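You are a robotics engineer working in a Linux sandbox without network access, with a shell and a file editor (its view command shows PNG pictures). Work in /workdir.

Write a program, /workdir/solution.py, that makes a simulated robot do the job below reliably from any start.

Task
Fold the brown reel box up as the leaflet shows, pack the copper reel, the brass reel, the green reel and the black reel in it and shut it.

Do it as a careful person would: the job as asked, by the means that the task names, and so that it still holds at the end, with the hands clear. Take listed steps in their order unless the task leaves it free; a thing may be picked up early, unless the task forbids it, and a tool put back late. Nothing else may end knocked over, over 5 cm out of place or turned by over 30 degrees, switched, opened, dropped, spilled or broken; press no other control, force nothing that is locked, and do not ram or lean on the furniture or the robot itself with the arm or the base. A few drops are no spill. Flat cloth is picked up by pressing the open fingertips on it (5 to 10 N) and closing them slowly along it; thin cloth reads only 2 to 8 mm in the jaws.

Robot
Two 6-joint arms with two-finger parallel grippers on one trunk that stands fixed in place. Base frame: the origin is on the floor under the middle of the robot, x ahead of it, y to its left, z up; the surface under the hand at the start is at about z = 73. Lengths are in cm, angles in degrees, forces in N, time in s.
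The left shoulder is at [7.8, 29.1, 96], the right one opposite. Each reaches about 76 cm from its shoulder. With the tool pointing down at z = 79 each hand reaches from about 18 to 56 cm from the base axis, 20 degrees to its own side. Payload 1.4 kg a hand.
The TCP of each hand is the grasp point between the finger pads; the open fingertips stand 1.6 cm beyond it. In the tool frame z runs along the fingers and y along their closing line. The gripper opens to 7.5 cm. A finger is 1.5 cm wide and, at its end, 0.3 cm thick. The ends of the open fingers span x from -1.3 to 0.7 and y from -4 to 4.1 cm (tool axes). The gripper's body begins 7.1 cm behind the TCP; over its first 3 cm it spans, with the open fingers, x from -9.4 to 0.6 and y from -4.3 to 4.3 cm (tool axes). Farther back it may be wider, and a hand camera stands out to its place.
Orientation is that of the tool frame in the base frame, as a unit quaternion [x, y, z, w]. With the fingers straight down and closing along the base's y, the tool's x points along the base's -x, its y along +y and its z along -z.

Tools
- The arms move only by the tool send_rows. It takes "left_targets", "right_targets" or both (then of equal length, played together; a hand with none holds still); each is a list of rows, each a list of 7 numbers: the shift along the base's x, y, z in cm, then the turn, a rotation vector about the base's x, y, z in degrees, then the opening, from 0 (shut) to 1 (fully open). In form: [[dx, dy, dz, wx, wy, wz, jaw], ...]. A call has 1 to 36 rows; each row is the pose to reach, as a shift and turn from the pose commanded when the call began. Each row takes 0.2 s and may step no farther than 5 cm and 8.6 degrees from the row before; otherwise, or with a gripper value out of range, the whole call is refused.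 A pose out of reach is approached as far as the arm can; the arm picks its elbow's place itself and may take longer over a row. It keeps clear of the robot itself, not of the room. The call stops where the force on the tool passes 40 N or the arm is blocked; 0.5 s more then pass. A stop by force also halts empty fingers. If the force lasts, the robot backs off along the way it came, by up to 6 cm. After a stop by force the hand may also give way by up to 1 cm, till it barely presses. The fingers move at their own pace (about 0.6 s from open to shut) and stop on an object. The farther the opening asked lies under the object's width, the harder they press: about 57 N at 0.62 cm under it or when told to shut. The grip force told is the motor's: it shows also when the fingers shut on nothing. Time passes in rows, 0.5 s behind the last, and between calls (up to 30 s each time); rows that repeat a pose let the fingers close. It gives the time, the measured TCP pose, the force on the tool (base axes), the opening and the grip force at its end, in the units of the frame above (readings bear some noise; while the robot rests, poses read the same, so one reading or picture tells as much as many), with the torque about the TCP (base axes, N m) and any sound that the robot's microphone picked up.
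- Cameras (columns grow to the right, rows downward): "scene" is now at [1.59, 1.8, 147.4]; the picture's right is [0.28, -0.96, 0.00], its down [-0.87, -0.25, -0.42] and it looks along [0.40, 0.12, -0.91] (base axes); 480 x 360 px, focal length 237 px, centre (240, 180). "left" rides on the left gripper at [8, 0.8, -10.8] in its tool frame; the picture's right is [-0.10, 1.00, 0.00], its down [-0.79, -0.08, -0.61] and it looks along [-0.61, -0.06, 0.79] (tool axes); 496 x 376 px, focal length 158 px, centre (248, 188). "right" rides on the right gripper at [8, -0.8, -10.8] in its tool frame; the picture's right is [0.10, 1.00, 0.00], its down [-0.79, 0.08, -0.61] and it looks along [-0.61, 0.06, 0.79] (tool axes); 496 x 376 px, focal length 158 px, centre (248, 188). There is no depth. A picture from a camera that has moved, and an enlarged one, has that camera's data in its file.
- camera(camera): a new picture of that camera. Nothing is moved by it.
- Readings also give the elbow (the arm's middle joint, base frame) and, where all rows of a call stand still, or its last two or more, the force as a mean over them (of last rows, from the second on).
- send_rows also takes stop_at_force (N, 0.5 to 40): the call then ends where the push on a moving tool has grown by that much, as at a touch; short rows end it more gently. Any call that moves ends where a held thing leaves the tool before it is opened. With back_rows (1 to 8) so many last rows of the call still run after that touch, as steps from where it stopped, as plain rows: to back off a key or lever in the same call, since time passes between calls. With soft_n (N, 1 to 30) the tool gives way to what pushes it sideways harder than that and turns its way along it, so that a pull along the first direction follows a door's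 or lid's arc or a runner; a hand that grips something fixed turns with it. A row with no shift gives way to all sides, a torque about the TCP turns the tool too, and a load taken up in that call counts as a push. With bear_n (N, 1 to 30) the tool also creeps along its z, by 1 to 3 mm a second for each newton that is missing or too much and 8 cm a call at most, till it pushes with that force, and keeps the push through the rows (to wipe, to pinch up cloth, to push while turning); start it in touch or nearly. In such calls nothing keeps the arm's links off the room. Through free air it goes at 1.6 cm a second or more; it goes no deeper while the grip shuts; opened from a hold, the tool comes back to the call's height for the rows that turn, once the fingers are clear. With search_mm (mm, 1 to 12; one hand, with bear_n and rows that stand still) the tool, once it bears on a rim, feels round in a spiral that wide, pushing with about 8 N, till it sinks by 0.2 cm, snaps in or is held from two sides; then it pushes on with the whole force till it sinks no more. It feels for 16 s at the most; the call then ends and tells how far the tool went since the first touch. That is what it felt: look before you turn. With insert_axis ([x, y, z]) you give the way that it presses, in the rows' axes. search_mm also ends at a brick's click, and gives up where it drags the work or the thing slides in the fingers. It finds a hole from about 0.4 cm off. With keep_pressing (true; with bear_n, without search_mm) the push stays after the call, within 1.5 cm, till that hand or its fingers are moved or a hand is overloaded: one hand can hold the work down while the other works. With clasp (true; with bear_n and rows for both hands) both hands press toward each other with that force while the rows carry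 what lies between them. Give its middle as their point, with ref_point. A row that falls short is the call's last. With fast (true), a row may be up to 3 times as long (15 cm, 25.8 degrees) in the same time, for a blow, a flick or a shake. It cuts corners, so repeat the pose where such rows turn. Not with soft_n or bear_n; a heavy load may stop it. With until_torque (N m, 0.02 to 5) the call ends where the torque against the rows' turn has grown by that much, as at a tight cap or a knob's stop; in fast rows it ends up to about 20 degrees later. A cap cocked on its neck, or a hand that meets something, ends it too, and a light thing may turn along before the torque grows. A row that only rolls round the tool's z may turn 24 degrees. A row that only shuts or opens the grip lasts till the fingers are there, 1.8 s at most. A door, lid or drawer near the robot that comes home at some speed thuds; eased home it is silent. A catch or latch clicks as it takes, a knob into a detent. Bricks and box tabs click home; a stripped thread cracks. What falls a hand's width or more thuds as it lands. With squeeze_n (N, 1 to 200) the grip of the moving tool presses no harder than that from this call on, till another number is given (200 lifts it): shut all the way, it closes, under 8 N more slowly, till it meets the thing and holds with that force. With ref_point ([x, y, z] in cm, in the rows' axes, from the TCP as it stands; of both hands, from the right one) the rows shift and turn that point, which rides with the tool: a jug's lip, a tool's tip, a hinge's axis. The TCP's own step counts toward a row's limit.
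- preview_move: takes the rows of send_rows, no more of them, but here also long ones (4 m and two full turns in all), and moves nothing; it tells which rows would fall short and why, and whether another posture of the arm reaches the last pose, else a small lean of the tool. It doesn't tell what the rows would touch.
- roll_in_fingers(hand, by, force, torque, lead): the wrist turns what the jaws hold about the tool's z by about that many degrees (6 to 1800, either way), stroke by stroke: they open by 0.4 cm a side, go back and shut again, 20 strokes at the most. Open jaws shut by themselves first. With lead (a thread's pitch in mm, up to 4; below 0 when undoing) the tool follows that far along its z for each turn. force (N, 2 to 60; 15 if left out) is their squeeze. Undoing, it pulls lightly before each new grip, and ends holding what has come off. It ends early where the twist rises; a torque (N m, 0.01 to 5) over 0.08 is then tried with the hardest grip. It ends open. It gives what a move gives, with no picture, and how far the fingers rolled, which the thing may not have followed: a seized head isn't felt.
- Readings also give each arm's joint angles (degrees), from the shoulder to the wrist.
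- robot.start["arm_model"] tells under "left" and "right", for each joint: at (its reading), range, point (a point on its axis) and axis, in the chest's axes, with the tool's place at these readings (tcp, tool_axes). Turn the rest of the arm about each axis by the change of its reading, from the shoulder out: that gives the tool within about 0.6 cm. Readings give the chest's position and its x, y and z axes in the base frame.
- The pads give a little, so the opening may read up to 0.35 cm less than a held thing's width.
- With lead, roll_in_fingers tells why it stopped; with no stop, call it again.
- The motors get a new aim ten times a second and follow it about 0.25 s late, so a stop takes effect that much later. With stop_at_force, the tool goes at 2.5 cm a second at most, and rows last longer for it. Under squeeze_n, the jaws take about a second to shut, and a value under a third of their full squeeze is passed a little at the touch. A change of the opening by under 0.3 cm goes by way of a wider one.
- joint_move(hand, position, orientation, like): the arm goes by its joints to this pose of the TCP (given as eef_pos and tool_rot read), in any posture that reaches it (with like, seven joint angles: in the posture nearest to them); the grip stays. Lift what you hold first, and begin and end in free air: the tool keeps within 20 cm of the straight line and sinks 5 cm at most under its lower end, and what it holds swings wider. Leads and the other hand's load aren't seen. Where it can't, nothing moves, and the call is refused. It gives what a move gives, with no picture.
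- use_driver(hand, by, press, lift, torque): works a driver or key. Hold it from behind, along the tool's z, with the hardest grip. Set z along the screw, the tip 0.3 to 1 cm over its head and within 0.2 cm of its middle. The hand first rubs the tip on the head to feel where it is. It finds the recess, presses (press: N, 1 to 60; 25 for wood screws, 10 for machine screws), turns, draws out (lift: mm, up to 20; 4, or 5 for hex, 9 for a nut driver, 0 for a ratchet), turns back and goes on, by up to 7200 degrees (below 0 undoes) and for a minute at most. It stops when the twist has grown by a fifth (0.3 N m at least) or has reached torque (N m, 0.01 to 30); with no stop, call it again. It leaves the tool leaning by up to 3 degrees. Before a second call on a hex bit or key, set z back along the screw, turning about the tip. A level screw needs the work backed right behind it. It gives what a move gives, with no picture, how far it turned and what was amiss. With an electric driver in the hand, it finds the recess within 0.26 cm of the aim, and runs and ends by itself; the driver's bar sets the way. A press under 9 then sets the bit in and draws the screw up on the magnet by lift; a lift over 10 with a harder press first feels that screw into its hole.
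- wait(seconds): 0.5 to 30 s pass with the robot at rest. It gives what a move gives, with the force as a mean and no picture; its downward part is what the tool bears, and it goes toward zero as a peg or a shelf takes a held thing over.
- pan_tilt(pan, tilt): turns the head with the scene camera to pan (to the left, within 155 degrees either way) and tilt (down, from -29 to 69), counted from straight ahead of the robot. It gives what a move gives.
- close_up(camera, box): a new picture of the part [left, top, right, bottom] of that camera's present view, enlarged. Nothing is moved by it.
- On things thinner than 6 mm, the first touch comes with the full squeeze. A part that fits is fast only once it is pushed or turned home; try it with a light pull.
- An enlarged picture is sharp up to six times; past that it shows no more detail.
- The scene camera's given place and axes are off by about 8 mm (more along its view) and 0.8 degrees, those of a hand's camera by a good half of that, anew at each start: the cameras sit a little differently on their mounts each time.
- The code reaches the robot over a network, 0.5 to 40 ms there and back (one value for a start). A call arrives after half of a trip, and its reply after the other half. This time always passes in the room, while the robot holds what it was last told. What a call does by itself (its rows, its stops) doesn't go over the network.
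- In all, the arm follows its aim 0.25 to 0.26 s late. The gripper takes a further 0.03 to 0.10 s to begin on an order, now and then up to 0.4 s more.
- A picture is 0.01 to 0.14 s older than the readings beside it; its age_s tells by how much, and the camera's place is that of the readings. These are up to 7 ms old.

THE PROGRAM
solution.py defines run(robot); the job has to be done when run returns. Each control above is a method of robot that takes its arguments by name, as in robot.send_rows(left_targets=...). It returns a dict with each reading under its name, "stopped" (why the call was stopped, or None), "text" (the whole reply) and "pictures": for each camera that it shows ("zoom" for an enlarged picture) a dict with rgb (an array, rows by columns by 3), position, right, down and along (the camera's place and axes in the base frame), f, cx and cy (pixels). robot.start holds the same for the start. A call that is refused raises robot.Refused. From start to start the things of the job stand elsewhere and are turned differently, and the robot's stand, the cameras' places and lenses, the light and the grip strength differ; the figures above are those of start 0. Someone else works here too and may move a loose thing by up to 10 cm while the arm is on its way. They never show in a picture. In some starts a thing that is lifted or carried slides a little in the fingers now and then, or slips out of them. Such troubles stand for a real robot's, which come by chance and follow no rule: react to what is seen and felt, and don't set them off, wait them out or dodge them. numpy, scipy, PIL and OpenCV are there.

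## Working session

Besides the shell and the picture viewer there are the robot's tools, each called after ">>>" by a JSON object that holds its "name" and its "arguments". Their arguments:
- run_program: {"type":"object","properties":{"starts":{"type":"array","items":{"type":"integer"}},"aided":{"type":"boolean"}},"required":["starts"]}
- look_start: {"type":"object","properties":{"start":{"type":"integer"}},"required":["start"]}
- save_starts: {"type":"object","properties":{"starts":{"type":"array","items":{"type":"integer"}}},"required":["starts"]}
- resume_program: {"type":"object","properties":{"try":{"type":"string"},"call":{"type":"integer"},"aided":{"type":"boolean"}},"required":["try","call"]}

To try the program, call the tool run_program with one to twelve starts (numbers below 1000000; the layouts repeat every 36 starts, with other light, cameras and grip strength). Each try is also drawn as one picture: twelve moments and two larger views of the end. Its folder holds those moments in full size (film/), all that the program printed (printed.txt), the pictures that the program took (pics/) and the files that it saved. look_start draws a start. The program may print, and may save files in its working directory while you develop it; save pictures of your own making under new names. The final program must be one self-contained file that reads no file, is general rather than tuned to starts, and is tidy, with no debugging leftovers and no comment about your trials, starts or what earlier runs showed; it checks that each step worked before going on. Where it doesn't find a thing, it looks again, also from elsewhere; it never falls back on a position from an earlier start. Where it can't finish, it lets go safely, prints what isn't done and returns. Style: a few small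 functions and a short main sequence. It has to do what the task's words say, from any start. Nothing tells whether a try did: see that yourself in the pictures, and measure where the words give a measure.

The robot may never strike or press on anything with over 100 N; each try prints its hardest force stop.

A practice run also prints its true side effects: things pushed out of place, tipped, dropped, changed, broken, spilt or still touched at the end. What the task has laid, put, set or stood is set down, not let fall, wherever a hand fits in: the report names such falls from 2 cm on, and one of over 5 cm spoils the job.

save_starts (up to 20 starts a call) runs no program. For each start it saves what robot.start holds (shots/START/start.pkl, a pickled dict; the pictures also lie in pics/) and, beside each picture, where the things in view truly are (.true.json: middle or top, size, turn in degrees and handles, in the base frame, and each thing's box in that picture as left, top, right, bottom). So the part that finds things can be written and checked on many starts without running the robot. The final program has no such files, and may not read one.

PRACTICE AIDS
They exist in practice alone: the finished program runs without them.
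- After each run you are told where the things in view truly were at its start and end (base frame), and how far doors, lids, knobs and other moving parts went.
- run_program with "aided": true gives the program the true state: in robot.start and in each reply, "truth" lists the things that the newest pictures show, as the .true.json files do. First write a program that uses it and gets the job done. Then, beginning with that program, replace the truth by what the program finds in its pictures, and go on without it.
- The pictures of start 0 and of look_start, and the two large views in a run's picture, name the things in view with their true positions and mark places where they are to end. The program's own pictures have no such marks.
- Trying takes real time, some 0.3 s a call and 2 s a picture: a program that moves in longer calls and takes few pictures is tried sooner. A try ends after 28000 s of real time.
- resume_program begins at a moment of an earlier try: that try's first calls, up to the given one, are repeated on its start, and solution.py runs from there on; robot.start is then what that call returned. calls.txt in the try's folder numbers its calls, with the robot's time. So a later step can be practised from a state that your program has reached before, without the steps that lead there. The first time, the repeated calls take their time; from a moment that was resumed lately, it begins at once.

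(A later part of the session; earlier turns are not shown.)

```bash
cd /workdir && cat src/10_core.py src/20_blank.py
```

```text
"""Folds the reel box from its flat blank, packs the four reels and shuts the lid.

Lengths are in cm, angles in degrees, forces in N. The box frame lies on the table under the middle
of the box's floor: u points to the lid, v to the left, z up. A hand is LEFT (+1) or RIGHT (-1).
"""
from contextlib import suppress
from functools import partial

import cv2
import numpy as np
from scipy.ndimage import map_coordinates
from scipy.spatial import ConvexHull
from scipy.spatial.transform import Rotation

LEFT, RIGHT = 1, -1
HANDS = {LEFT: "left", RIGHT: "right"}
TABLE = 73.0


class Missed(Exception):
    """A step did not work."""


def require(condition, trouble):
    if not condition:
        raise Missed(trouble)


# ---------------------------------------------------------------- geometry

def sin(angle):
    return np.sin(np.radians(angle))


def cos(angle):
    return np.cos(np.radians(angle))


def turn(x=0.0, y=0.0, z=0.0):
    return cv2.Rodrigues(np.radians([x, y, z], dtype=float))[0]


def rotvec(matrix):
    return Rotation.from_matrix(matrix).as_rotvec(degrees=True)


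def tool(yaw=0.0, ahead=0.0, left=0.0):
    """The tool pointing down, turned by yaw, its top leaning ahead and to the left."""
    return turn(-left, ahead) @ turn(z=yaw) @ np.diag([-1.0, 1.0, -1.0])


class Frame:
    """A place and a turn in the robot's base frame."""

    def __init__(self, origin, axes=np.eye(3)):
        self.origin, self.axes = np.array(origin, float), axes

    def __matmul__(self, inner):
        return Frame(self.point(inner.origin), self.axes @ inner.axes)

    def inverse(self):
        return Frame(self.local([0, 0, 0]), self.axes.T)

    def point(self, local):
        return self.origin + np.asarray(local, float) @ self.axes.T

    def local(self, point):
        return (np.asarray(point, float) - self.origin) @ self.axes

    def hinged(self, pivot, rotation):
        return Frame(self.point(pivot - rotation @ pivot), self.axes @ rotation)

    def key(self, tip, axes=tool(), gap=0.0, finger=0, push=(0, 0, 0), pace=4.5):
        """A waypoint for the tip of one finger (+1 or -1 along the tool's y, 0 for between both).

        push is the force that it exerts there, pace the way per row that leads there.
        """
        axes = self.axes @ axes
        top = -axes[:, 2]
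        lean = top[:2] * np.degrees(np.arccos(min(top[2], 1.0))) / max(np.hypot(*top[:2]), 1e-9)
        closing = turn(lean[1], -lean[0]) @ axes[:, 1]
        yaw = np.degrees(np.arctan2(-closing[0], closing[1]))
        return np.r_[self.point(tip), yaw, lean, gap, finger, self.axes @ push, pace]


def on_table(x, y, angle=0.0):
    return Frame([x, y, TABLE], turn(z=angle))


def heading(frame):
    return np.degrees(np.arctan2(frame.axes[1, 0], frame.axes[0, 0]))


def distance(shapes, points):
    """How far points, flat or in space, lie outside of all the convex shapes; below 0 inside one."""
    faces = (ConvexHull(np.asarray(shape)[:, :points.shape[-1]]).equations for shape in shapes)
    return np.min([(points @ face[:, :-1].T + face[:, -1]).max(-1) for face in faces], axis=0)


def block(xs, ys, zs):
    return [(x, y, z) for x in xs for y in ys for z in zs]


WORLD = on_table(0, 0)
TIP, TURN, GAP, FINGER, PUSH, PACE = slice(0, 3), slice(3, 6), 6, 7, slice(8, 11), 11


# ---------------------------------------------------------------- the arms

JOINTS = [0, 1, 3, 4, 5, 6]
STIFFNESS = np.array([80, 80, 80, 10, 10, 10.0])              # N m per radian
FRICTION_LAG = np.radians([0.36, 0.8, 0.56, 0.4, 0.72, 0.4])
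SAG = np.radians([0, 0.4, 2.9, 7, 4, 0])                      # per metre of the hand's lever
LEAST_ELBOW_BEND = np.radians(25)
HAND_CENTRE = np.array([-4.0, 0.0, -11.0])
FINGER_SHAPE = np.array(block((-0.8, 0.5), (0, 0.2), [1.6]) + block((-9.4, 0.5), (0, 2.8), [-5.5]))
HAND_PARTS = [block((-9.4, 0.7), (-6.5, 6.5), (-5.5, -9)), block((-8.5, -0.5), (-4, 4), (-9, -24)),
              block((7, 10.5), (-1.8, 1.8), (-9.8, -12.8)) + [(-1, 0, -11)]]
PLATE = np.array(block((-15, 15.7), (-50, 50), (TABLE, 86.8)))  # the robot's own mounting plate


class Arm:
    """One soft arm: its kinematics, and the command that brings it to a waypoint."""

    def __init__(self, name, start):
        model, chest = start["arm_model"][name], np.array(start["chest position"])
        self.name = name
        self.zero = np.radians(model["at"])[JOINTS]
        self.limits, self.offsets = np.radians(model["range"])[JOINTS].T, np.zeros(6)
        self.limits[0, 2] = LEAST_ELBOW_BEND
        self.points = np.array(model["point"])[JOINTS] + chest
        self.axes = np.array(model["axis"])[JOINTS]
        self.tcp = Frame(model["tcp"] + chest, turn(*rotvec(np.array(model["tool_axes"]).T)))
        self.home = self.solve(Frame([42, self.points[0, 1], 80], tool()), self.joints(start))
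        self.calibrate(np.zeros(6), np.zeros(3))
        self.restart(start, start[name + "_gripper_width"])

    def joints(self, reading):
        return np.radians(reading[self.name + "_joint angles"])[JOINTS]

    def restart(self, reading, gap):
        """Takes the measured pose as the commanded one."""
        self.command = Frame(reading[self.name + "_eef_pos"],
                             Rotation.from_quat(reading[self.name + "_tool_rot"]).as_matrix())
        self.q, self.drag = self.joints(reading), np.zeros(6)
        true = self.true_pose(self.q)
        self.key = Frame(true.point([-0.15, 0, 1.6])).key([0, 0, 0], true.axes, gap)

    def chain(self, q):
        """The tool's frame, and the axis and place of each joint."""
        link, axes, points = Frame([0, 0, 0]), [], []
        for axis, point, angle in zip(self.axes, self.points, np.degrees(q - self.zero)):
            axes.append(link.axes @ axis)
            points.append(link.point(point))
            link = link.hinged(point, turn(*axis * angle))
        return link @ self.tcp, axes, points

    def forward(self, q):
        """The tool's frame and its Jacobian (metres)."""
        pose, axes, points = self.chain(q)
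        return pose, np.vstack([np.cross(axes, pose.origin - points).T / 100, np.transpose(axes)])

    def solve(self, goal, q):
        """The joint angles for a pose. Where a joint is at its end, the tool's turn gives way and its place is kept."""
        low, high = self.limits + self.offsets + [[0.04], [-0.04]]
        for _ in range(30):
            pose, jacobian = self.forward(q)
            miss = np.r_[(goal.origin - pose.origin) / 100, np.radians(rotvec(goal.axes @ pose.axes.T)) / 30]
            jacobian[3:] /= 30
            for _ in range(3):
                step = np.linalg.solve(jacobian.T @ jacobian + 1e-6 * np.eye(6), jacobian.T @ miss)
                jacobian[:, (q <= low) & (step < 0) | (q >= high) & (step > 0)] = 0
            if abs(step).max() < 3e-4:
                break
            q = np.clip(q + step * min(1, 0.4 / abs(step).max()), low, high)
        return q

    def error(self, q):
        """How far the joints truly stand from their readings."""
        pose, jacobian = self.forward(q)
        weight = np.r_[0, 0, -1, np.cross(pose.axes @ HAND_CENTRE, [0, 0, -1]) / 100]
        return self.offsets + SAG * (jacobian.T @ weight)

    def calibrate(self, offsets, shift):
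        """Sets the joints' offsets; in front of the shoulder the tool lies only by the shift from its reading."""
        self.offsets = np.radians(offsets)
        self.shift = shift + self.chain(self.home)[0].origin - self.chain(self.home + self.error(self.home))[0].origin

    def true_pose(self, q):
        return Frame(self.shift) @ self.chain(q + self.error(q))[0]

    def solids(self, reading):
        """Convex shapes round the fingers, the hand and the forearm."""
        q, gap = self.joints(reading), reading[self.name + "_gripper_width"]
        pose, points = self.true_pose(q), self.chain(q)[2] + self.shift
        fingers, cube = [(FINGER_SHAPE + [0, gap / 2, 0]) * [1, side, 1] for side in (1, -1)], block(*[(-4.5, 4.5)] * 3)
        return [*map(pose.point, fingers + HAND_PARTS), *(np.r_[points[n] + cube, points[n + 1] + cube] for n in (2, 3))]

    def aim(self, key):
        """The command under which the fingertip reaches the waypoint and pushes as asked, leaning clear of the plate."""
        axes = tool(*key[TURN])
        for _ in range(6):
            lever = axes @ [-0.15, key[FINGER] * key[GAP] / 2, 1.6]
            q = self.solve(Frame(key[TIP] - lever - self.shift, axes), self.q)
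            drag = np.clip(self.drag + (q - self.q) / np.radians(0.4), -1, 1)
            torque = self.forward(q)[1].T @ np.r_[key[PUSH], np.cross(lever, key[PUSH]) / 100]
            lead = torque / STIFFNESS + FRICTION_LAG * drag - self.error(q)
            command = self.chain(np.clip(q + lead, self.limits[0] + 0.02, self.limits[1] - 0.02))[0]
            clearance = distance([PLATE], command.point(np.vstack(HAND_PARTS))).min()
            if clearance > 0.5:
                break
            axes = turn(y=4 * (0.6 - clearance)) @ axes
        self.q, self.drag = q, drag
        return command

    def reaches(self, pose):
        q = self.solve(pose, self.solve(blend(self.chain(self.home)[0], pose, 0.5), self.home))
        spare = min(*(q - self.limits[0]), *(self.limits[1] - q))
        return np.linalg.norm(self.chain(q)[0].origin - pose.origin) < 0.1 and spare > 0.12

    def rows(self, steps):
        """The commanded poses and openings as rows for the robot."""
        begin, self.command = self.command, steps[-1][0]
        return [np.r_[pose.origin - begin.origin, rotvec(pose.axes @ begin.axes.T), np.clip(gap / 7.5, 0, 1)].tolist()
                for pose, gap in steps]


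def rows_between(a, b):
    """How many rows the way from one waypoint to the next takes."""
    way = np.linalg.norm(b[TIP] - a[TIP]) + abs(b[FINGER] * b[GAP] - a[FINGER] * a[GAP]) / 4
    swing = np.linalg.norm(rotvec(tool(*b[TURN]) @ tool(*a[TURN]).T))
    load = np.linalg.norm(b[PUSH] - a[PUSH])
    return int(np.ceil(max(way / b[PACE], max(swing, abs(b[3] - a[3])) / min(7.5, 4 * b[PACE]), load / 6, 1) - 1e-6))


def pieces(a, b):
    """Into how many rows a step of the command has to be cut."""
    return int(max(np.linalg.norm(b.origin - a.origin) / 4.9, np.linalg.norm(rotvec(b.axes @ a.axes.T)) / 8.5)) + 1


def blend(a, b, share):
    return Frame(a.origin + (b.origin - a.origin) * share, turn(*rotvec(b.axes @ a.axes.T) * share) @ a.axes)


def parked(hand, aside=30):
    return WORLD.key([29, aside * hand, 18], gap=7.5)


class Hands:
    """Moves both arms through waypoints."""

    def __init__(self, robot):
        self.robot, self.reading = robot, robot.start
        self.arms = {hand: Arm(name, robot.start) for hand, name in HANDS.items()}
        self.adrift, self.clicks = set(), 0

    def note(self, reading):
        self.reading = reading
        self.clicks += sum(line.count("click") for line in reading["text"].splitlines() if line.startswith("heard"))

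    def grips(self, hand):
        return self.reading[HANDS[hand] + "_finger_force"] > 3

    def width(self, hand):
        return self.reading[HANDS[hand] + "_gripper_width"]

    def holds(self, hand, thickness):
        return thickness * 0.8 - 0.15 < self.width(hand) < thickness + 0.3

    def tip(self, hand):
        """Where the fingertip of the hand's last waypoint has got to."""
        arm = self.arms[hand]
        return arm.true_pose(arm.joints(self.reading)).point([-0.15, arm.key[FINGER] * self.width(hand) / 2, 1.6])

    def off_track(self, hand):
        """How far the hand is from both its command and its waypoint."""
        arm = self.arms[hand]
        return min(np.linalg.norm([arm.command.origin - self.reading[arm.name + "_eef_pos"], arm.key[TIP] - self.tip(hand)], axis=1))

    def commands(self, paths):
        """Row by row, the commanded pose and opening of each hand."""
        arms = {hand: self.arms[hand] for hand in paths}
        last = {hand: arm.command for hand, arm in arms.items()}
        for index in range(max(map(len, paths.values()))):
            goals = {hand: path[min(index, len(path) - 1)] for hand, path in paths.items()}
            count = max(rows_between(arms[hand].key, goals[hand]) for hand in arms)
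            for share in np.arange(1, count + 1) / count:
                keys = {hand: arm.key + (goals[hand] - arm.key) * share for hand, arm in arms.items()}
                aims = {hand: arm.aim(keys[hand]) for hand, arm in arms.items()}
                cuts = max(pieces(last[hand], aims[hand]) for hand in arms)
                for cut in range(1, cuts + 1):
                    yield {hand: (blend(last[hand], aims[hand], cut / cuts), keys[hand][GAP]) for hand in arms}
                last = aims
            for hand, arm in arms.items():
                arm.key = goals[hand]

    def move_both(self, paths, **options):
        """Plays the waypoints of one or both hands together."""
        steps = list(self.commands(paths))
        for first in range(0, len(steps), 36):
            part = steps[first:first + 36]
            targets = {HANDS[hand] + "_targets": self.arms[hand].rows([step[hand] for step in part]) for hand in paths}
            try:
                self.note(self.robot.send_rows(**targets, **options))
                trouble = self.reading["stopped"] or self.shortfall(paths)
            except self.robot.Refused as refusal:
                trouble = str(refusal)
            if trouble:
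                for hand in HANDS:
                    self.settle(hand)
                raise Missed(trouble)
            for hand in self.adrift & set(paths):
                self.anchor(hand)

    def shortfall(self, moved):
        """The trouble, if a hand has been kept far from its goal."""
        for hand in moved:
            if HANDS[hand] + " hand out of reach" in self.reading["text"]:
                self.adrift.add(hand)
                if self.off_track(hand) > 2.5:
                    return f"the {HANDS[hand]} hand does not get there"

    def move(self, hand, *path, **options):
        return self.move_both({hand: path}, **options)

    def anchor(self, hand):
        """Sets the commanded pose anew, as stops and releases shift it unseen; if that is refused, after the next move."""
        arm = self.arms[hand]
        self.adrift.add(hand)
        with suppress(self.robot.Refused):
            self.note(self.robot.joint_move(
                hand=arm.name, position=arm.command.origin.tolist(), like=self.reading[arm.name + "_joint angles"],
                orientation=Rotation.from_matrix(arm.command.axes).as_quat().tolist()))
            self.adrift.remove(hand)

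    def settle(self, hand):
        """Lets the hand rest where it has got to."""
        arm = self.arms[hand]
        arm.restart(self.reading, 0 if self.grips(hand) else self.width(hand))
        self.anchor(hand)

    def wait(self, seconds):
        self.note(self.robot.wait(seconds=seconds))

    def eased(self, hand, gap=None, back=0.0, rise=0.0):
        """The hand's last waypoint without its push, drawn back along the fingers and raised."""
        key = self.arms[hand].key.copy()
        key[TIP] += np.array([0, 0, rise]) - back * tool(*key[TURN])[:, 2]
        key[PUSH], key[PACE] = 0, 3
        key[GAP] = key[GAP] if gap is None else gap
        return key

    def let_go(self, hand, gap, back):
        """Opens the jaws and draws the hand back along its fingers."""
        self.move(hand, self.eased(hand), *[self.eased(hand, gap)] * 2, self.eased(hand, gap, back), squeeze_n=200)
        self.anchor(hand)

    def withdraw(self, aside=30, which=HANDS):
        """The hands let go, back out and go to their sides."""
        paths = {}
        for hand in which:
            if self.arms[hand].key[GAP] < self.width(hand) - 0.08 and self.grips(hand):
                self.let_go(hand, self.width(hand) + 2, 6)
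            way = np.clip(TABLE + 17 - self.arms[hand].key[2], 0, 9) / 2
            paths[hand] = [self.eased(hand), self.eased(hand, back=way), self.eased(hand, back=way, rise=way), parked(hand, aside)]
        self.move_both(paths, squeeze_n=200)
        for hand in which:
            if self.off_track(hand) > 1.2:
                self.anchor(hand)

    def retreat(self):
        """Withdraws one hand after the other, even if the way out is stopped at first."""
        for hand in [*HANDS] * 2:
            with suppress(Missed):
                self.withdraw(which=[hand])


# ---------------------------------------------------------------- the blank

CARD, DOUBLE_WALL = 0.3, 0.9
SIDE, EAR, WALL = 9.15, 6.32, 5.1
FRONT, TOP, INNER, FRONT_EDGE = -6.67, -11.78, -12.45, -17.3
BACK, LID, FLAP, FLAP_EDGE, WING = 6.64, 11.76, 24.05, 28.45, 8.7
MIDDLE = Frame([(FRONT_EDGE + FLAP_EDGE) / 2, 0, 0])


def strip(near, far, half, far_half=None):
    return [(near, -half), (near, half), (far, far_half or half), (far, -(far_half or half))]


def make_panels():
    """Each panel's parent, a point on its crease, the crease's axis and its outline in the flat blank."""
    panels = {"floor": (None, (BACK, 0), (0, 1), strip(FRONT, BACK, SIDE)),
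              "front": ("floor", (FRONT, 0), (0, 1), strip(FRONT, TOP, 9.2)),
              "top": ("front", (TOP, 0), (0, 1), strip(TOP, INNER, 8.8)),
              "inner": ("top", (INNER, 0), (0, 1), strip(INNER, FRONT_EDGE, 8.8, 8.5)),
              "back": ("floor", (BACK, 0), (0, -1), strip(BACK, LID, SIDE)),
              "lid": ("back", (LID, 0), (0, -1), strip(LID, FLAP, WING)),
              "flap": ("lid", (FLAP, 0), (0, -1), strip(FLAP, FLAP_EDGE, 8.2, 7))}
    side = np.array([(-EAR, SIDE), (EAR, SIDE), (EAR, SIDE + WALL), (-EAR, SIDE + WALL)])
    ear = np.array([(EAR, 9.5), (EAR, 14), (10.3, 14), (12.25, 12.97), (12.25, 9.5)])
    wing = np.array([(23.5, WING), (12.45, WING), (12.65, 9.6), (13.15, 10.3), (13.95, 11.05), (15.5, 12.1),
                     (17.3, 12.97), (21.8, 12.97)])
    for hand in HANDS:
        panels["side", hand] = ("floor", (0, SIDE * hand), (hand, 0), side * [1, hand])
        panels["wing", hand] = ("lid", (LID, WING * hand), (hand, 0), wing * [1, hand])
        for end in (-1, 1):
            panels["ear", hand, end] = (("side", hand), (EAR * end, 0), (0, -end), ear * [end, hand])
    return panels


PANELS = make_panels()


def panel_frame(box, name, folds):
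    """The frame that carries the flat blank's coordinates along with a panel."""
    parent, pivot, axis, _ = PANELS[name]
    base = panel_frame(box, parent, folds) if parent else box
    return base.hinged(np.r_[pivot, CARD / 2], turn(*np.multiply(axis, folds.get(name, 0))))


def box_solids(box, folds):
    return [panel_frame(box, name, folds).point([(*corner, z) for corner in outline for z in (0, CARD)])
            for name, (*_, outline) in PANELS.items()]
```

```bash
cd /workdir && cat src/30_eyes.py src/40_place.py
```

```text
# ---------------------------------------------------------------- seeing

TINTS = {"copper": (0.36, 0.35), "brass": (0.13, 0.7), "green": (-0.5, 0.43), "black": (-0.02, 0.04)}  # log red/green, green/blue
REEL_RADIUS, REEL_HEIGHT = 2.4, 2.0
RING = np.array([(cos(angle), sin(angle)) for angle in range(0, 360, 20)])


def grid(xs, ys, step):
    return np.stack(np.meshgrid(np.arange(*xs, step), np.arange(*ys, step), indexing="ij"), -1)


def improve(misses, numbers, spread, widths):
    """One step toward the numbers, each near 0 by about its spread, that make misses(numbers) small.

    Misses beyond the widths count for little. Gives the numbers and their covariance.
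    """
    now, step = misses(numbers), np.zeros(len(spread))
    slopes = np.array([misses(numbers + nudge) - now for nudge in np.eye(len(spread)) / 20]).T * 20
    for width in widths:
        weighted = slopes.T / (1 + ((now + slopes @ step) / width) ** 2)
        covariance = np.linalg.inv(weighted @ slopes + np.diag(np.power(spread, -2.0)))
        step = -covariance @ (weighted @ now + numbers / np.square(spread))
    return numbers + step, covariance


def given_camera(picture):
    return Frame(picture["position"], turn(*rotvec(np.array([picture[axis] for axis in ("right", "down", "along")]).T)))


class View:
    """A picture, read as if it were thrown on the table from its camera's place."""

    def __init__(self, picture, camera, solids=()):
        self.camera, self.focal, self.centre = camera, picture["f"], np.array([picture["cx"], picture["cy"]])
        self.rgb = cv2.GaussianBlur(np.asarray(picture["rgb"], np.float32), (0, 0), 0.6)
        self.hiding = [self.project(solid) for solid in solids]

    def project(self, points):
        local = self.camera.local(points)
        return self.centre + self.focal * local[..., :2] / np.maximum(local[..., 2:], 0.1)

    def shadow(self, points):
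        rays = points - self.camera.origin
        return self.camera.origin[:2] + rays[:, :2] * (TABLE - self.camera.origin[2]) / rays[:, 2:]

    def pixels(self, spots, height=0.0):
        return self.project(np.insert(spots, 2, TABLE + height, axis=-1))

    def colours(self, spots, height=0.0):
        """The colours at spots on a level, NaN outside of the picture."""
        where = np.moveaxis(self.pixels(spots, height)[..., ::-1] - 0.5, -1, 0)
        return np.stack([map_coordinates(self.rgb[..., n], where, order=1, cval=np.nan) for n in range(3)], -1)

    def warmth(self, spots):
        """High on card, low on the table and on the robot."""
        red, _, blue = np.moveaxis(self.colours(spots), -1, 0)
        return (red - blue) / (red + blue + 100)

    def shows(self, spots):
        inside = np.isfinite(self.warmth(spots))
        return inside & (distance(self.hiding, self.pixels(spots)) > 4)

    def rim(self, solids):
        """The visible outline of the solids: its points as mixtures of their corners, and its normals."""
        shadows = [self.shadow(solid) for solid in solids]
        corners, first, mix, normals = np.vstack(shadows), 0, [], []
        for shadow in shadows:
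            hull = ConvexHull(shadow)
            for (a, b), edge in zip(hull.simplices + first, hull.equations):
                count = int(np.linalg.norm(corners[a] - corners[b]) / 0.5)
                rows = np.zeros((count, len(corners)))
                rows[:, a] = (np.arange(count) + 0.5) / max(count, 1)
                rows[:, b] = 1 - rows[:, a]
                mix.append(rows)
                normals += [edge[:2]] * count
            first += len(shadow)
        mix, normals = np.vstack(mix), np.array(normals)
        spots = mix @ corners
        free = (distance(shadows, spots + 0.1 * normals) > 0.05) & (distance(shadows, spots + 0.6 * normals) > 0.1)
        free &= self.shows(spots)
        return mix[free], normals[free]

    def edges(self, spots, steps, reach):
        """After how many steps outward from each spot the card ends, and whether it does."""
        offsets = np.arange(-reach - 1.5, reach + 1.6, 0.5)
        warmth = self.warmth(spots[:, None] + steps[:, None] * offsets[:, None])
        drop, offsets = np.nan_to_num(warmth[:, :-6] - warmth[:, 6:]), offsets[3:-3]
        best, most = drop.argmax(1)[:, None], drop.max(1, keepdims=True)
        weights = np.maximum(drop - most / 2, 0) * (abs(np.arange(len(offsets)) - best) < 6) + 1e-9
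        return weights @ offsets / weights.sum(1), most[:, 0] > max(0.025, 0.3 * np.percentile(np.append(most, 0), 75))

    def fit(self, solids, spread, reach):
        """The numbers with which solids(numbers) fills the card's outline, their covariance and the share that matches."""
        def misses(numbers):
            return ((mix @ self.shadow(np.vstack(solids(numbers))) - spots) * normals * scale).sum(1)[found] - ends[found]

        better = np.zeros(len(spread))
        for reach in [*np.geomspace(reach, 3, 7).round(), 3]:
            numbers = better
            mix, normals = self.rim(solids(numbers))
            spots = mix @ self.shadow(np.vstack(solids(numbers)))
            scale = np.linalg.norm(self.pixels(spots + 0.1 * normals) - self.pixels(spots), axis=1)[:, None] * 10
            ends, found = self.edges(spots, normals / scale, reach)
            better, covariance = improve(lambda numbers: misses(numbers) * 3 / reach, numbers, spread, [3, 1.5, 1, 0.7, 0.7])
        return numbers, covariance, np.sum(found & (abs(ends) < np.maximum(1.5, 0.2 * scale[:, 0]))) / max(len(found), 60)

    def search(self, box, folds, angles):
        """Roughly where on the table the box's shape is to be seen."""
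        spots, patch = grid((10, 85), (-50, 50), 0.5), grid((-32, 32.1), (-32, 32.1), 0.5)
        warmth = self.warmth(spots)
        card = np.where(self.shows(spots), np.clip((warmth - np.nanpercentile(warmth, 20)) / 0.065 - 1, -1, 1), 0)
        best = []
        for angle in heading(box) + np.array(angles):
            turned = on_table(*box.origin[:2], angle)
            off = distance([self.shadow(solid) for solid in box_solids(turned, folds)], patch + box.origin[:2])
            inside, around = off < 0, (off > 0) & (off < 3)
            score = cv2.filter2D(card, -1, inside / inside.sum() - around / around.sum(), borderType=cv2.BORDER_CONSTANT)
            best.append((score.max(), *spots.reshape(-1, 2)[score.argmax()], angle))
        return on_table(*max(best)[1:])

    def reels(self, area):
        """The round tops of a reel's size within the bounds of some points: how sure, which reel by its tint, and where."""
        spots = grid(*np.c_[area.min(0) - 3, area.max(0) + 3][:2], 0.2)
        shade = np.log(self.colours(spots, REEL_HEIGHT) + 10)
        inner, outer = ([np.roll(shade, -np.round(way * radius / 0.2).astype(int), (0, 1)) for way in RING] for radius in (2.0, 2.8))
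        contrast = np.nan_to_num([np.linalg.norm(a - b, axis=-1) for a, b in zip(inner, outer)])
        roundness = cv2.GaussianBlur(np.sort(contrast, axis=0)[1:5].mean(0), (0, 0), 1)
        for peak in map(tuple, np.argwhere((roundness > 0.07) & (roundness == cv2.dilate(roundness, np.ones((27, 27)))))):
            top = np.array([layer[peak] for layer in inner])
            off, name = min((np.linalg.norm(np.diff(np.median(top, axis=0)) + tint), name) for name, tint in TINTS.items())
            merit = roundness[peak] / (np.linalg.norm(top.std(0)) + 0.05) * np.exp(-(off / 0.35) ** 2)
            if merit > (1 if name == "black" else 0.3) and self.shows(spots[peak][None])[0]:
                yield merit, name, spots[peak]

    def bare(self, spots, sample):
        """How far the table is bare round each spot of a grid; the sample marks spots that show its colour."""
        shade = np.log(self.colours(spots) + 10)
        shade -= np.nanmedian(shade[sample], axis=0)
        plain = (np.ptp(shade, axis=-1) < 0.12) & (abs(shade.mean(-1)) < 0.35) & self.shows(spots)
        return cv2.distanceTransform(cv2.medianBlur(np.pad(plain, 2).astype(np.uint8), 3), cv2.DIST_L2, 5)[2:-2, 2:-2] * np.ptp(spots[:2, 0, 0])


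SURVEY = np.array(block((16, 76), (-50, 44), [TABLE]))


class Eyes:
    """Knows where the cameras truly are, where the box stands and how far its panels are folded."""

    def __init__(self, hands):
        self.hands, self.robot = hands, hands.robot
        self.mounts = {camera: Frame([0, 0, 0]) for camera in ("scene", *HANDS)}
        self.box, self.folds = on_table(40, 0), dict.fromkeys(PANELS, 0)
        self.table, self.reels = None, {}
        self.robot.pan_tilt(pan=0, tilt=65)
        picture = self.robot.camera(camera="scene")["pictures"]["scene"]
        self.whole = View(picture, given_camera(picture))

    def place(self, camera, picture):
        """Where the scene camera or that of a hand truly was for a picture."""
        given = given_camera(picture) @ self.mounts[camera]
        if camera == "scene":
            return given
        arm = self.hands.arms[camera]
        q = arm.joints(picture["reading"])
        return arm.true_pose(q) @ arm.forward(q)[0].inverse() @ given

    def take(self, camera, points=SURVEY):
        """A picture of a hand's camera, or that part of the scene which holds the points."""
        if camera != "scene":
            return {**self.robot.camera(camera=HANDS[camera])["pictures"][HANDS[camera]], "reading": self.hands.reading}
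        pixels = self.whole.pixels(self.whole.shadow(points))
        middle, size = (pixels.min(0) + pixels.max(0)) / 2, 2 * self.whole.centre
        half = size * min(((np.ptp(pixels, axis=0) + 20) / size).max(), 1) / 2
        middle = np.clip(middle, half, size - half)
        reply = self.robot.close_up(camera=camera, box=np.r_[middle - half, middle + half].round().astype(int).tolist())
        return {**reply["pictures"]["zoom"], "reading": self.hands.reading}

    def view(self, camera, picture):
        arms = [arm for hand, arm in self.hands.arms.items() if camera in ("scene", hand)]
        solids = [solid for arm in arms for solid in arm.solids(picture["reading"])]
        return View(picture, self.place(camera, picture), [PLATE, *solids] if camera == "scene" else solids[:4])

    def look(self, camera="scene", points=SURVEY):
        return self.view(camera, self.take(camera, points))

    def survey(self):
        """Looks over the whole table, with the arms out of the way, and notes where the reels lie."""
        self.hands.withdraw(50)
        self.table = self.look()
        self.reels = {name: spot for _, name, spot in sorted(self.table.reels(SURVEY))}

    def match(self, view, box, guess):
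        """The share of the outline that matches, the box and its folds, starting from a place and guessed folds."""
        def state(numbers):
            folds = {name: angle + more for (name, angle), more in zip(loose.items(), numbers[3:])}
            return on_table(*box.origin[:2] + numbers[:2], heading(box) + numbers[2]), {**self.folds, **folds}

        springy = ("front", "back", "flap", ("side", LEFT), ("side", RIGHT))
        loose = {**{name: self.folds[name] for name in springy if self.folds[name] % 90}, **guess}
        numbers, _, share = view.fit(lambda numbers: box_solids(*state(numbers)), [1.5, 1.5, 5] + [8] * len(loose), 24)
        return share, *state(numbers)

    def locate(self, *guesses):
        """Finds the box anew. Each guess tells which folds may have changed, and to about what."""
        guesses = guesses or [{}]
        outline = np.vstack([solid for guess in guesses for solid in box_solids(self.box, {**self.folds, **guess})])
        view = self.look("scene", np.r_[outline + [3, 3, 0], outline - [3, 3, 0]])
        matches = [self.match(view, self.box, guess) for guess in guesses]
        if max(match[0] for match in matches) < 0.7:
            view = self.look()
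            matches += [self.match(view, view.search(self.box, {**self.folds, **guess}, range(-48, 49, 8)), guess) for guess in guesses]
        share, box, folds = max(matches, key=lambda match: match[0])
        require(share > 0.5, "the box is not to be seen as it should be")
        self.box, self.folds = box, folds
        return box


def sight(eyes, camera, picture):
    """Where a camera stands to the flat blank, and the weight of that sighting. None if it does not show the blank."""
    view = eyes.view(camera, picture)

    def blank(error):
        return view.camera @ Frame(view.camera.origin + error[:3], turn(*error[3:]) @ view.camera.axes).inverse() @ eyes.box

    error, covariance, share = view.fit(lambda error: box_solids(blank(error), {}), [1.5] * 3 + [4] * 3, 30)
    play = np.diag(np.square([0.1] * 3 + [0.25] * 3)) * (camera != "scene")
    if share > 0.7:
        return camera, picture, blank(error).inverse() @ view.camera, np.linalg.inv(np.linalg.cholesky(covariance + play))


def adjust(eyes, sightings):
    """Sets the joints' offsets, the cameras' mounts and the blank's place so that all sightings agree."""
    def misses(numbers):
        for camera, mount in zip(eyes.mounts, numbers[:18].reshape(3, 6)):
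            eyes.mounts[camera] = Frame(mount[:3], turn(*mount[3:]))
        for arm, errors in zip(eyes.hands.arms.values(), numbers[18:36].reshape(2, 9)):
            arm.calibrate(errors[:6], errors[6:])
        eyes.box = on_table(*guess + numbers[36:])
        rows = []
        for camera, picture, relative, weight in sightings:
            seen, believed = eyes.box @ relative, eyes.place(camera, picture)
            rows.append(weight @ np.r_[seen.origin - believed.origin, rotvec(seen.axes @ believed.axes.T)])
        return np.concatenate(rows)

    guess = np.r_[eyes.box.origin[:2], heading(eyes.box)]
    spread = np.r_[0.5, 0.5, 1.2, [0.5] * 3, [0.3, 0.3, 0.5, 0.25, 0.25, 0.25] * 2, [0.4, 0.2, 0.4, 3, 1.6, 1.8, 0.15, 0.15, 0.15] * 2, 20, 20, 40]
    numbers = np.zeros(len(spread))
    for widths in ([1000], [30, 10], [5, 3, 2.5]):
        numbers = improve(misses, numbers, spread, widths)[0]


VIEWPOINTS = [((33, 15, 12), 5, -10, 5), ((42, 13, 10), -10, 12, 42), ((36, 16, 7), -85, -28, 8),
              ((45, 16, 6), -128, -28, 28), ((38, 18, 11), -130, 10, 12)]


def measure(hands, eyes):
    """Finds the flat blank and uses it as a gauge for the cameras and the arms."""
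    eyes.survey()
    eyes.box = eyes.table.search(eyes.box, {}, range(0, 360, 8))
    pictures = [("scene", eyes.take("scene", np.vstack(box_solids(eyes.box, {}))))]
    line = on_table(0, (eyes.box @ MIDDLE).origin[1] * 0.7)
    for (x, y, z), yaw, ahead, outward in VIEWPOINTS:
        hands.move_both({hand: [line.key([x, y * hand, z], tool(yaw * hand, ahead, outward * hand), 7.5)] * 2 for hand in HANDS})
        pictures += [(hand, eyes.take(hand)) for hand in HANDS]
    for _ in range(2):
        sightings = list(filter(None, (sight(eyes, *picture) for picture in pictures)))
        require({camera for camera, *_ in sightings} == set(eyes.mounts), "a camera does not show the blank")
        adjust(eyes, sightings)
    eyes.survey()
    require(np.linalg.norm(eyes.box.origin - eyes.locate().origin) < 0.4, "the blank has moved meanwhile")


# ---------------------------------------------------------------- the reels

HAND_POINTS = np.vstack([(np.linspace(FINGER_SHAPE[:4], FINGER_SHAPE[4:], 8).reshape(-1, 3) + [0, 3.6, 0]) * [1, side, 1]
                         for side in (1, -1)] + HAND_PARTS)
PLACES = {"copper": (-2.3, -4.2), "brass": (2.6, 4.2), "green": (2.6, -1.9), "black": (-2.3, 1.9)}
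PACKING_LEAN, HANDY = 22, 54  # the lean with which reels go into the box, and how far ahead the hands reach with it


def on_reel(spot, yaw, lean, height=0.0, gap=0.0, pace=4.5):
    """The fingers on a reel, with the hand leaning toward its camera."""
    return on_table(*spot, yaw).key([lean / 70 - 0.3, 0, 0.8 + lean / 150 + height], tool(0, -lean), gap, pace=pace)


def grip_at(hands, hand, spot, lean, obstacles):
    """The yaw and the lean with which the hand reaches a reel at the spot and keeps clear of the obstacles, or None."""
    for yaw in sorted(-hand * np.arange(150, -46, -15), key=abs):
        key = on_reel(spot, yaw, lean)
        pose = Frame(key[TIP], tool(*key[TURN])) @ Frame([0, 0, -1.6])
        if distance([PLATE, *obstacles], pose.point(HAND_POINTS)).min() > 0.8 and all(
                hands.arms[hand].reaches(Frame([0, 0, height]) @ pose) for height in (6, 0)):
            return yaw, lean


def obstacles_for(eyes, name):
    ring = np.vstack([np.insert(RING * REEL_RADIUS, 2, height, axis=1) for height in (0, REEL_HEIGHT)])
    return [on_table(*spot).point(ring) for other, spot in eyes.reels.items() if other != name] + [
        solid for solid in box_solids(eyes.box, eyes.folds) if solid[:, 2].max() > TABLE + 1]


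def find_reel(hands, eyes, name):
    """Looks for a reel from the head, then from the hands. Gives the hand on its side."""
    eyes.survey()
    for x, y in ((32, 32), (34, 16), (50, 16), (52, 32)):
        if name not in eyes.reels:
            hands.move_both({hand: [WORLD.key([x, y * hand, 20], tool(0, 25 - x), 7.5)] for hand in HANDS})
            seen = sorted(reel for hand in HANDS for reel in eyes.look(hand).reels(SURVEY))
            eyes.reels.update({other: spot for _, other, spot in seen if other == name})
    require(name in eyes.reels, f"the {name} reel is not to be seen")
    return LEFT if eyes.reels[name][1] > (eyes.box @ MIDDLE).origin[1] else RIGHT


def pick_reel(hands, eyes, hand, name, grip):
    """Goes over the reel, looks whether it still lies there, and takes it."""
    spot = eyes.reels[name]
    hands.move(hand, on_reel([spot[0], hand * max(spot[1] * hand, 24)], *grip, 9, 7.2), on_reel(spot, *grip, 6, 7.2))
    seen = [(np.linalg.norm(place - spot), place) for _, other, place in eyes.look(hand).reels(spot + RING * 11)
            if other == name or np.linalg.norm(place - spot) < 1.5]
    moved, place = min(seen, default=(0, spot))
    require(moved < 1.5, "the reel has been moved")
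    spot = (spot + place) / 2
    hands.move(hand, on_reel(spot, *grip, 2.5, 7.2), *[on_reel(spot, *grip, 0, gap, 0.8) for gap in (7.2, 7.2, 5.5, 4.5, 0, 0)],
               squeeze_n=200)
    require(hands.holds(hand, 2 * REEL_RADIUS), "the reel is not in the jaws")
    hands.move(hand, on_reel(spot, *grip, 3.2, pace=1.5))


def put_reel(hands, hand, spot, grip, floor):
    """Lowers the reel till it stands, and lets go."""
    hands.move(hand, on_reel(spot, *grip, floor + 2.5, pace=2), on_reel(spot, *grip, floor - 0.2, pace=0.7))
    require(hands.holds(hand, 2 * REEL_RADIUS), "the reel has slipped")
    hands.move(hand, *[on_reel(spot, *grip, floor + height, 2 * REEL_RADIUS + 0.7, 1.5) for height in (0, 0, 0, 0, 7)])
    hands.anchor(hand)


def set_aside(hands, eyes, name, zone, farthest):
    """Puts a reel on a bare spot nearby that lies outside of the zone and no farther ahead than given."""
    hand, spots = find_reel(hands, eyes, name), grid((20, 76), (-46, 44), 0.5)
    obstacles, off_box = obstacles_for(eyes, name), distance(box_solids(eyes.box, eyes.folds), spots)
    room = np.minimum(eyes.table.bare(spots, (off_box > 1) & (off_box < 8)), distance(zone, spots)) - REEL_RADIUS
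    free = (room > 0.8) & (spots[..., 0] > 26) & (spots[..., 0] < farthest) & (spots[..., 1] * hand > 0)
    cost = np.linalg.norm(spots - eyes.reels[name], axis=-1) - 8 * np.minimum(room, 2.5) + 15 * (spots[..., 0] > HANDY)
    for lean in (PACKING_LEAN, 35, 48, 0, -20):
        grip = grip_at(hands, hand, eyes.reels[name], lean, obstacles)
        for goal in spots[free][cost[free].argsort()][:600:30] if grip else ():
            release = grip_at(hands, hand, goal, lean, obstacles)
            if release:
                pick_reel(hands, eyes, hand, name, grip)
                hands.move(hand, on_reel(goal, *release, 3.2, pace=3))
                return put_reel(hands, hand, goal, release, 0)
    raise Missed(f"the {name} reel is out of reach, or there is no room for it")


def in_box(eyes, name):
    return name in eyes.reels and distance(box_solids(eyes.box, eyes.folds)[:1], eyes.reels[name]) < -1.5


def carry_in(hands, eyes, hand, name, grip):
    """Takes a reel to its place in the box, low over the table for most of the way."""
    pick_reel(hands, eyes, hand, name, grip)
    u, v, _ = eyes.box.local([*eyes.reels[name], TABLE])
    out, beside, place = eyes.box.point([(u, hand * max(v * hand, 17), 0), (0, 18 * hand, 0), (*PLACES[name], 0)])[:, :2]
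    level = heading(eyes.box), PACKING_LEAN
    hands.move(hand, on_reel(out, *grip, 3.2, pace=3), on_reel(beside, *level, 3.5, pace=3),
               on_reel(beside + (place - beside) / 5, *level, 7, pace=2), on_reel(place, *level, 7, pace=3))
    put_reel(hands, hand, place, level, CARD)


def pack_reel(hands, eyes, name):
    """Goes on till the reel is seen in the box; one that lies awkwardly is first put where it is handy."""
    for _ in range(4):
        hand, box = find_reel(hands, eyes, name), eyes.locate()
        if in_box(eyes, name):
            return
        grip = grip_at(hands, hand, eyes.reels[name], PACKING_LEAN, obstacles_for(eyes, name))
        if grip:
            carry_in(hands, eyes, hand, name, grip)
        else:
            set_aside(hands, eyes, name, box.point(ELBOW_ROOM), HANDY)
    raise Missed("the reel is not to be seen in the box")


# ---------------------------------------------------------------- the working place

ELBOW_ROOM = np.array([block((-12, 25), (-16, 16), [0]), block((15, 21), (-18.5, 18.5), [0])])


def slide_way(box, goal, share):
    return blend(box @ MIDDLE, goal @ MIDDLE, share) @ MIDDLE.inverse()


def slide_box(hands, box, goal, apart):
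    """Both hands press their fingertips on the card and slide it to the goal; what they trail by is made up."""
    across = turn(z=-heading(slide_way(box, goal, 0.5))) @ [0, apart, 0]

    def at(hand, share, height, down=0.0, pull=0.0, pace=4.5):
        spot, later = (slide_way(box, goal, share + more).point(across * hand + [0, 0, height]) for more in (0, 0.01))
        push = pull * (later - spot) / np.linalg.norm(later - spot) - [0, 0, down]
        return Frame(spot).key([0, 0, 0], tool(0, min(34 - spot[0], 0), (20 - apart) * hand), push=push, pace=pace)

    hands.move_both({hand: [at(hand, 0, 8), at(hand, 0, 1.3), at(hand, 0, CARD, 3, pace=0.35), at(hand, 0, CARD, 9),
                            *[at(hand, share, CARD, 9, 4.5, 1.5) for share in np.linspace(0, 1, 5)]] for hand in HANDS})
    for _ in range(2):
        trail = {hand: at(hand, 1, CARD)[:2] - hands.tip(hand)[:2] for hand in HANDS}
        hands.move_both({hand: [arm.key + np.pad(trail[hand], (0, 10))] for hand, arm in hands.arms.items()})
    hands.move_both({hand: [at(hand, 1, CARD, 6), at(hand, 1, CARD), at(hand, 1, 8)] for hand in HANDS})


def place_box(hands, eyes, slack=0):
    """Brings the box straight before the robot, where both hands reach it; reels in its way are set aside first."""
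    goal = on_table(33.5, np.clip((eyes.locate() @ MIDDLE).origin[1], -4.5, 4))
    for _ in range(12):
        box = eyes.box
        zone = [*goal.point(ELBOW_ROOM)] + [solid for share in np.linspace(0.1, 1, 19)
                                            for solid in box_solids(slide_way(box, goal, share), eyes.folds)]
        in_the_way = [name for name, spot in eyes.reels.items() if distance(zone, spot) < REEL_RADIUS + 0.5 - 2 * slack]
        if in_the_way:
            set_aside(hands, eyes, in_the_way[0], zone, 70)
            eyes.survey()
        elif all(abs(np.r_[heading(box), box.origin - goal.origin]) / (1 + slack / 2) < [5, 0.7, 1.7, 1]):
            return box
        else:
            eyes.box = slide_way(box, goal, min(1, 45 / abs(heading(box))))
            slide_box(hands, box, eyes.box, 5 if any(eyes.folds.values()) else 11.7)
            hands.withdraw()
        eyes.locate()
    raise Missed("the box does not slide into place")
```

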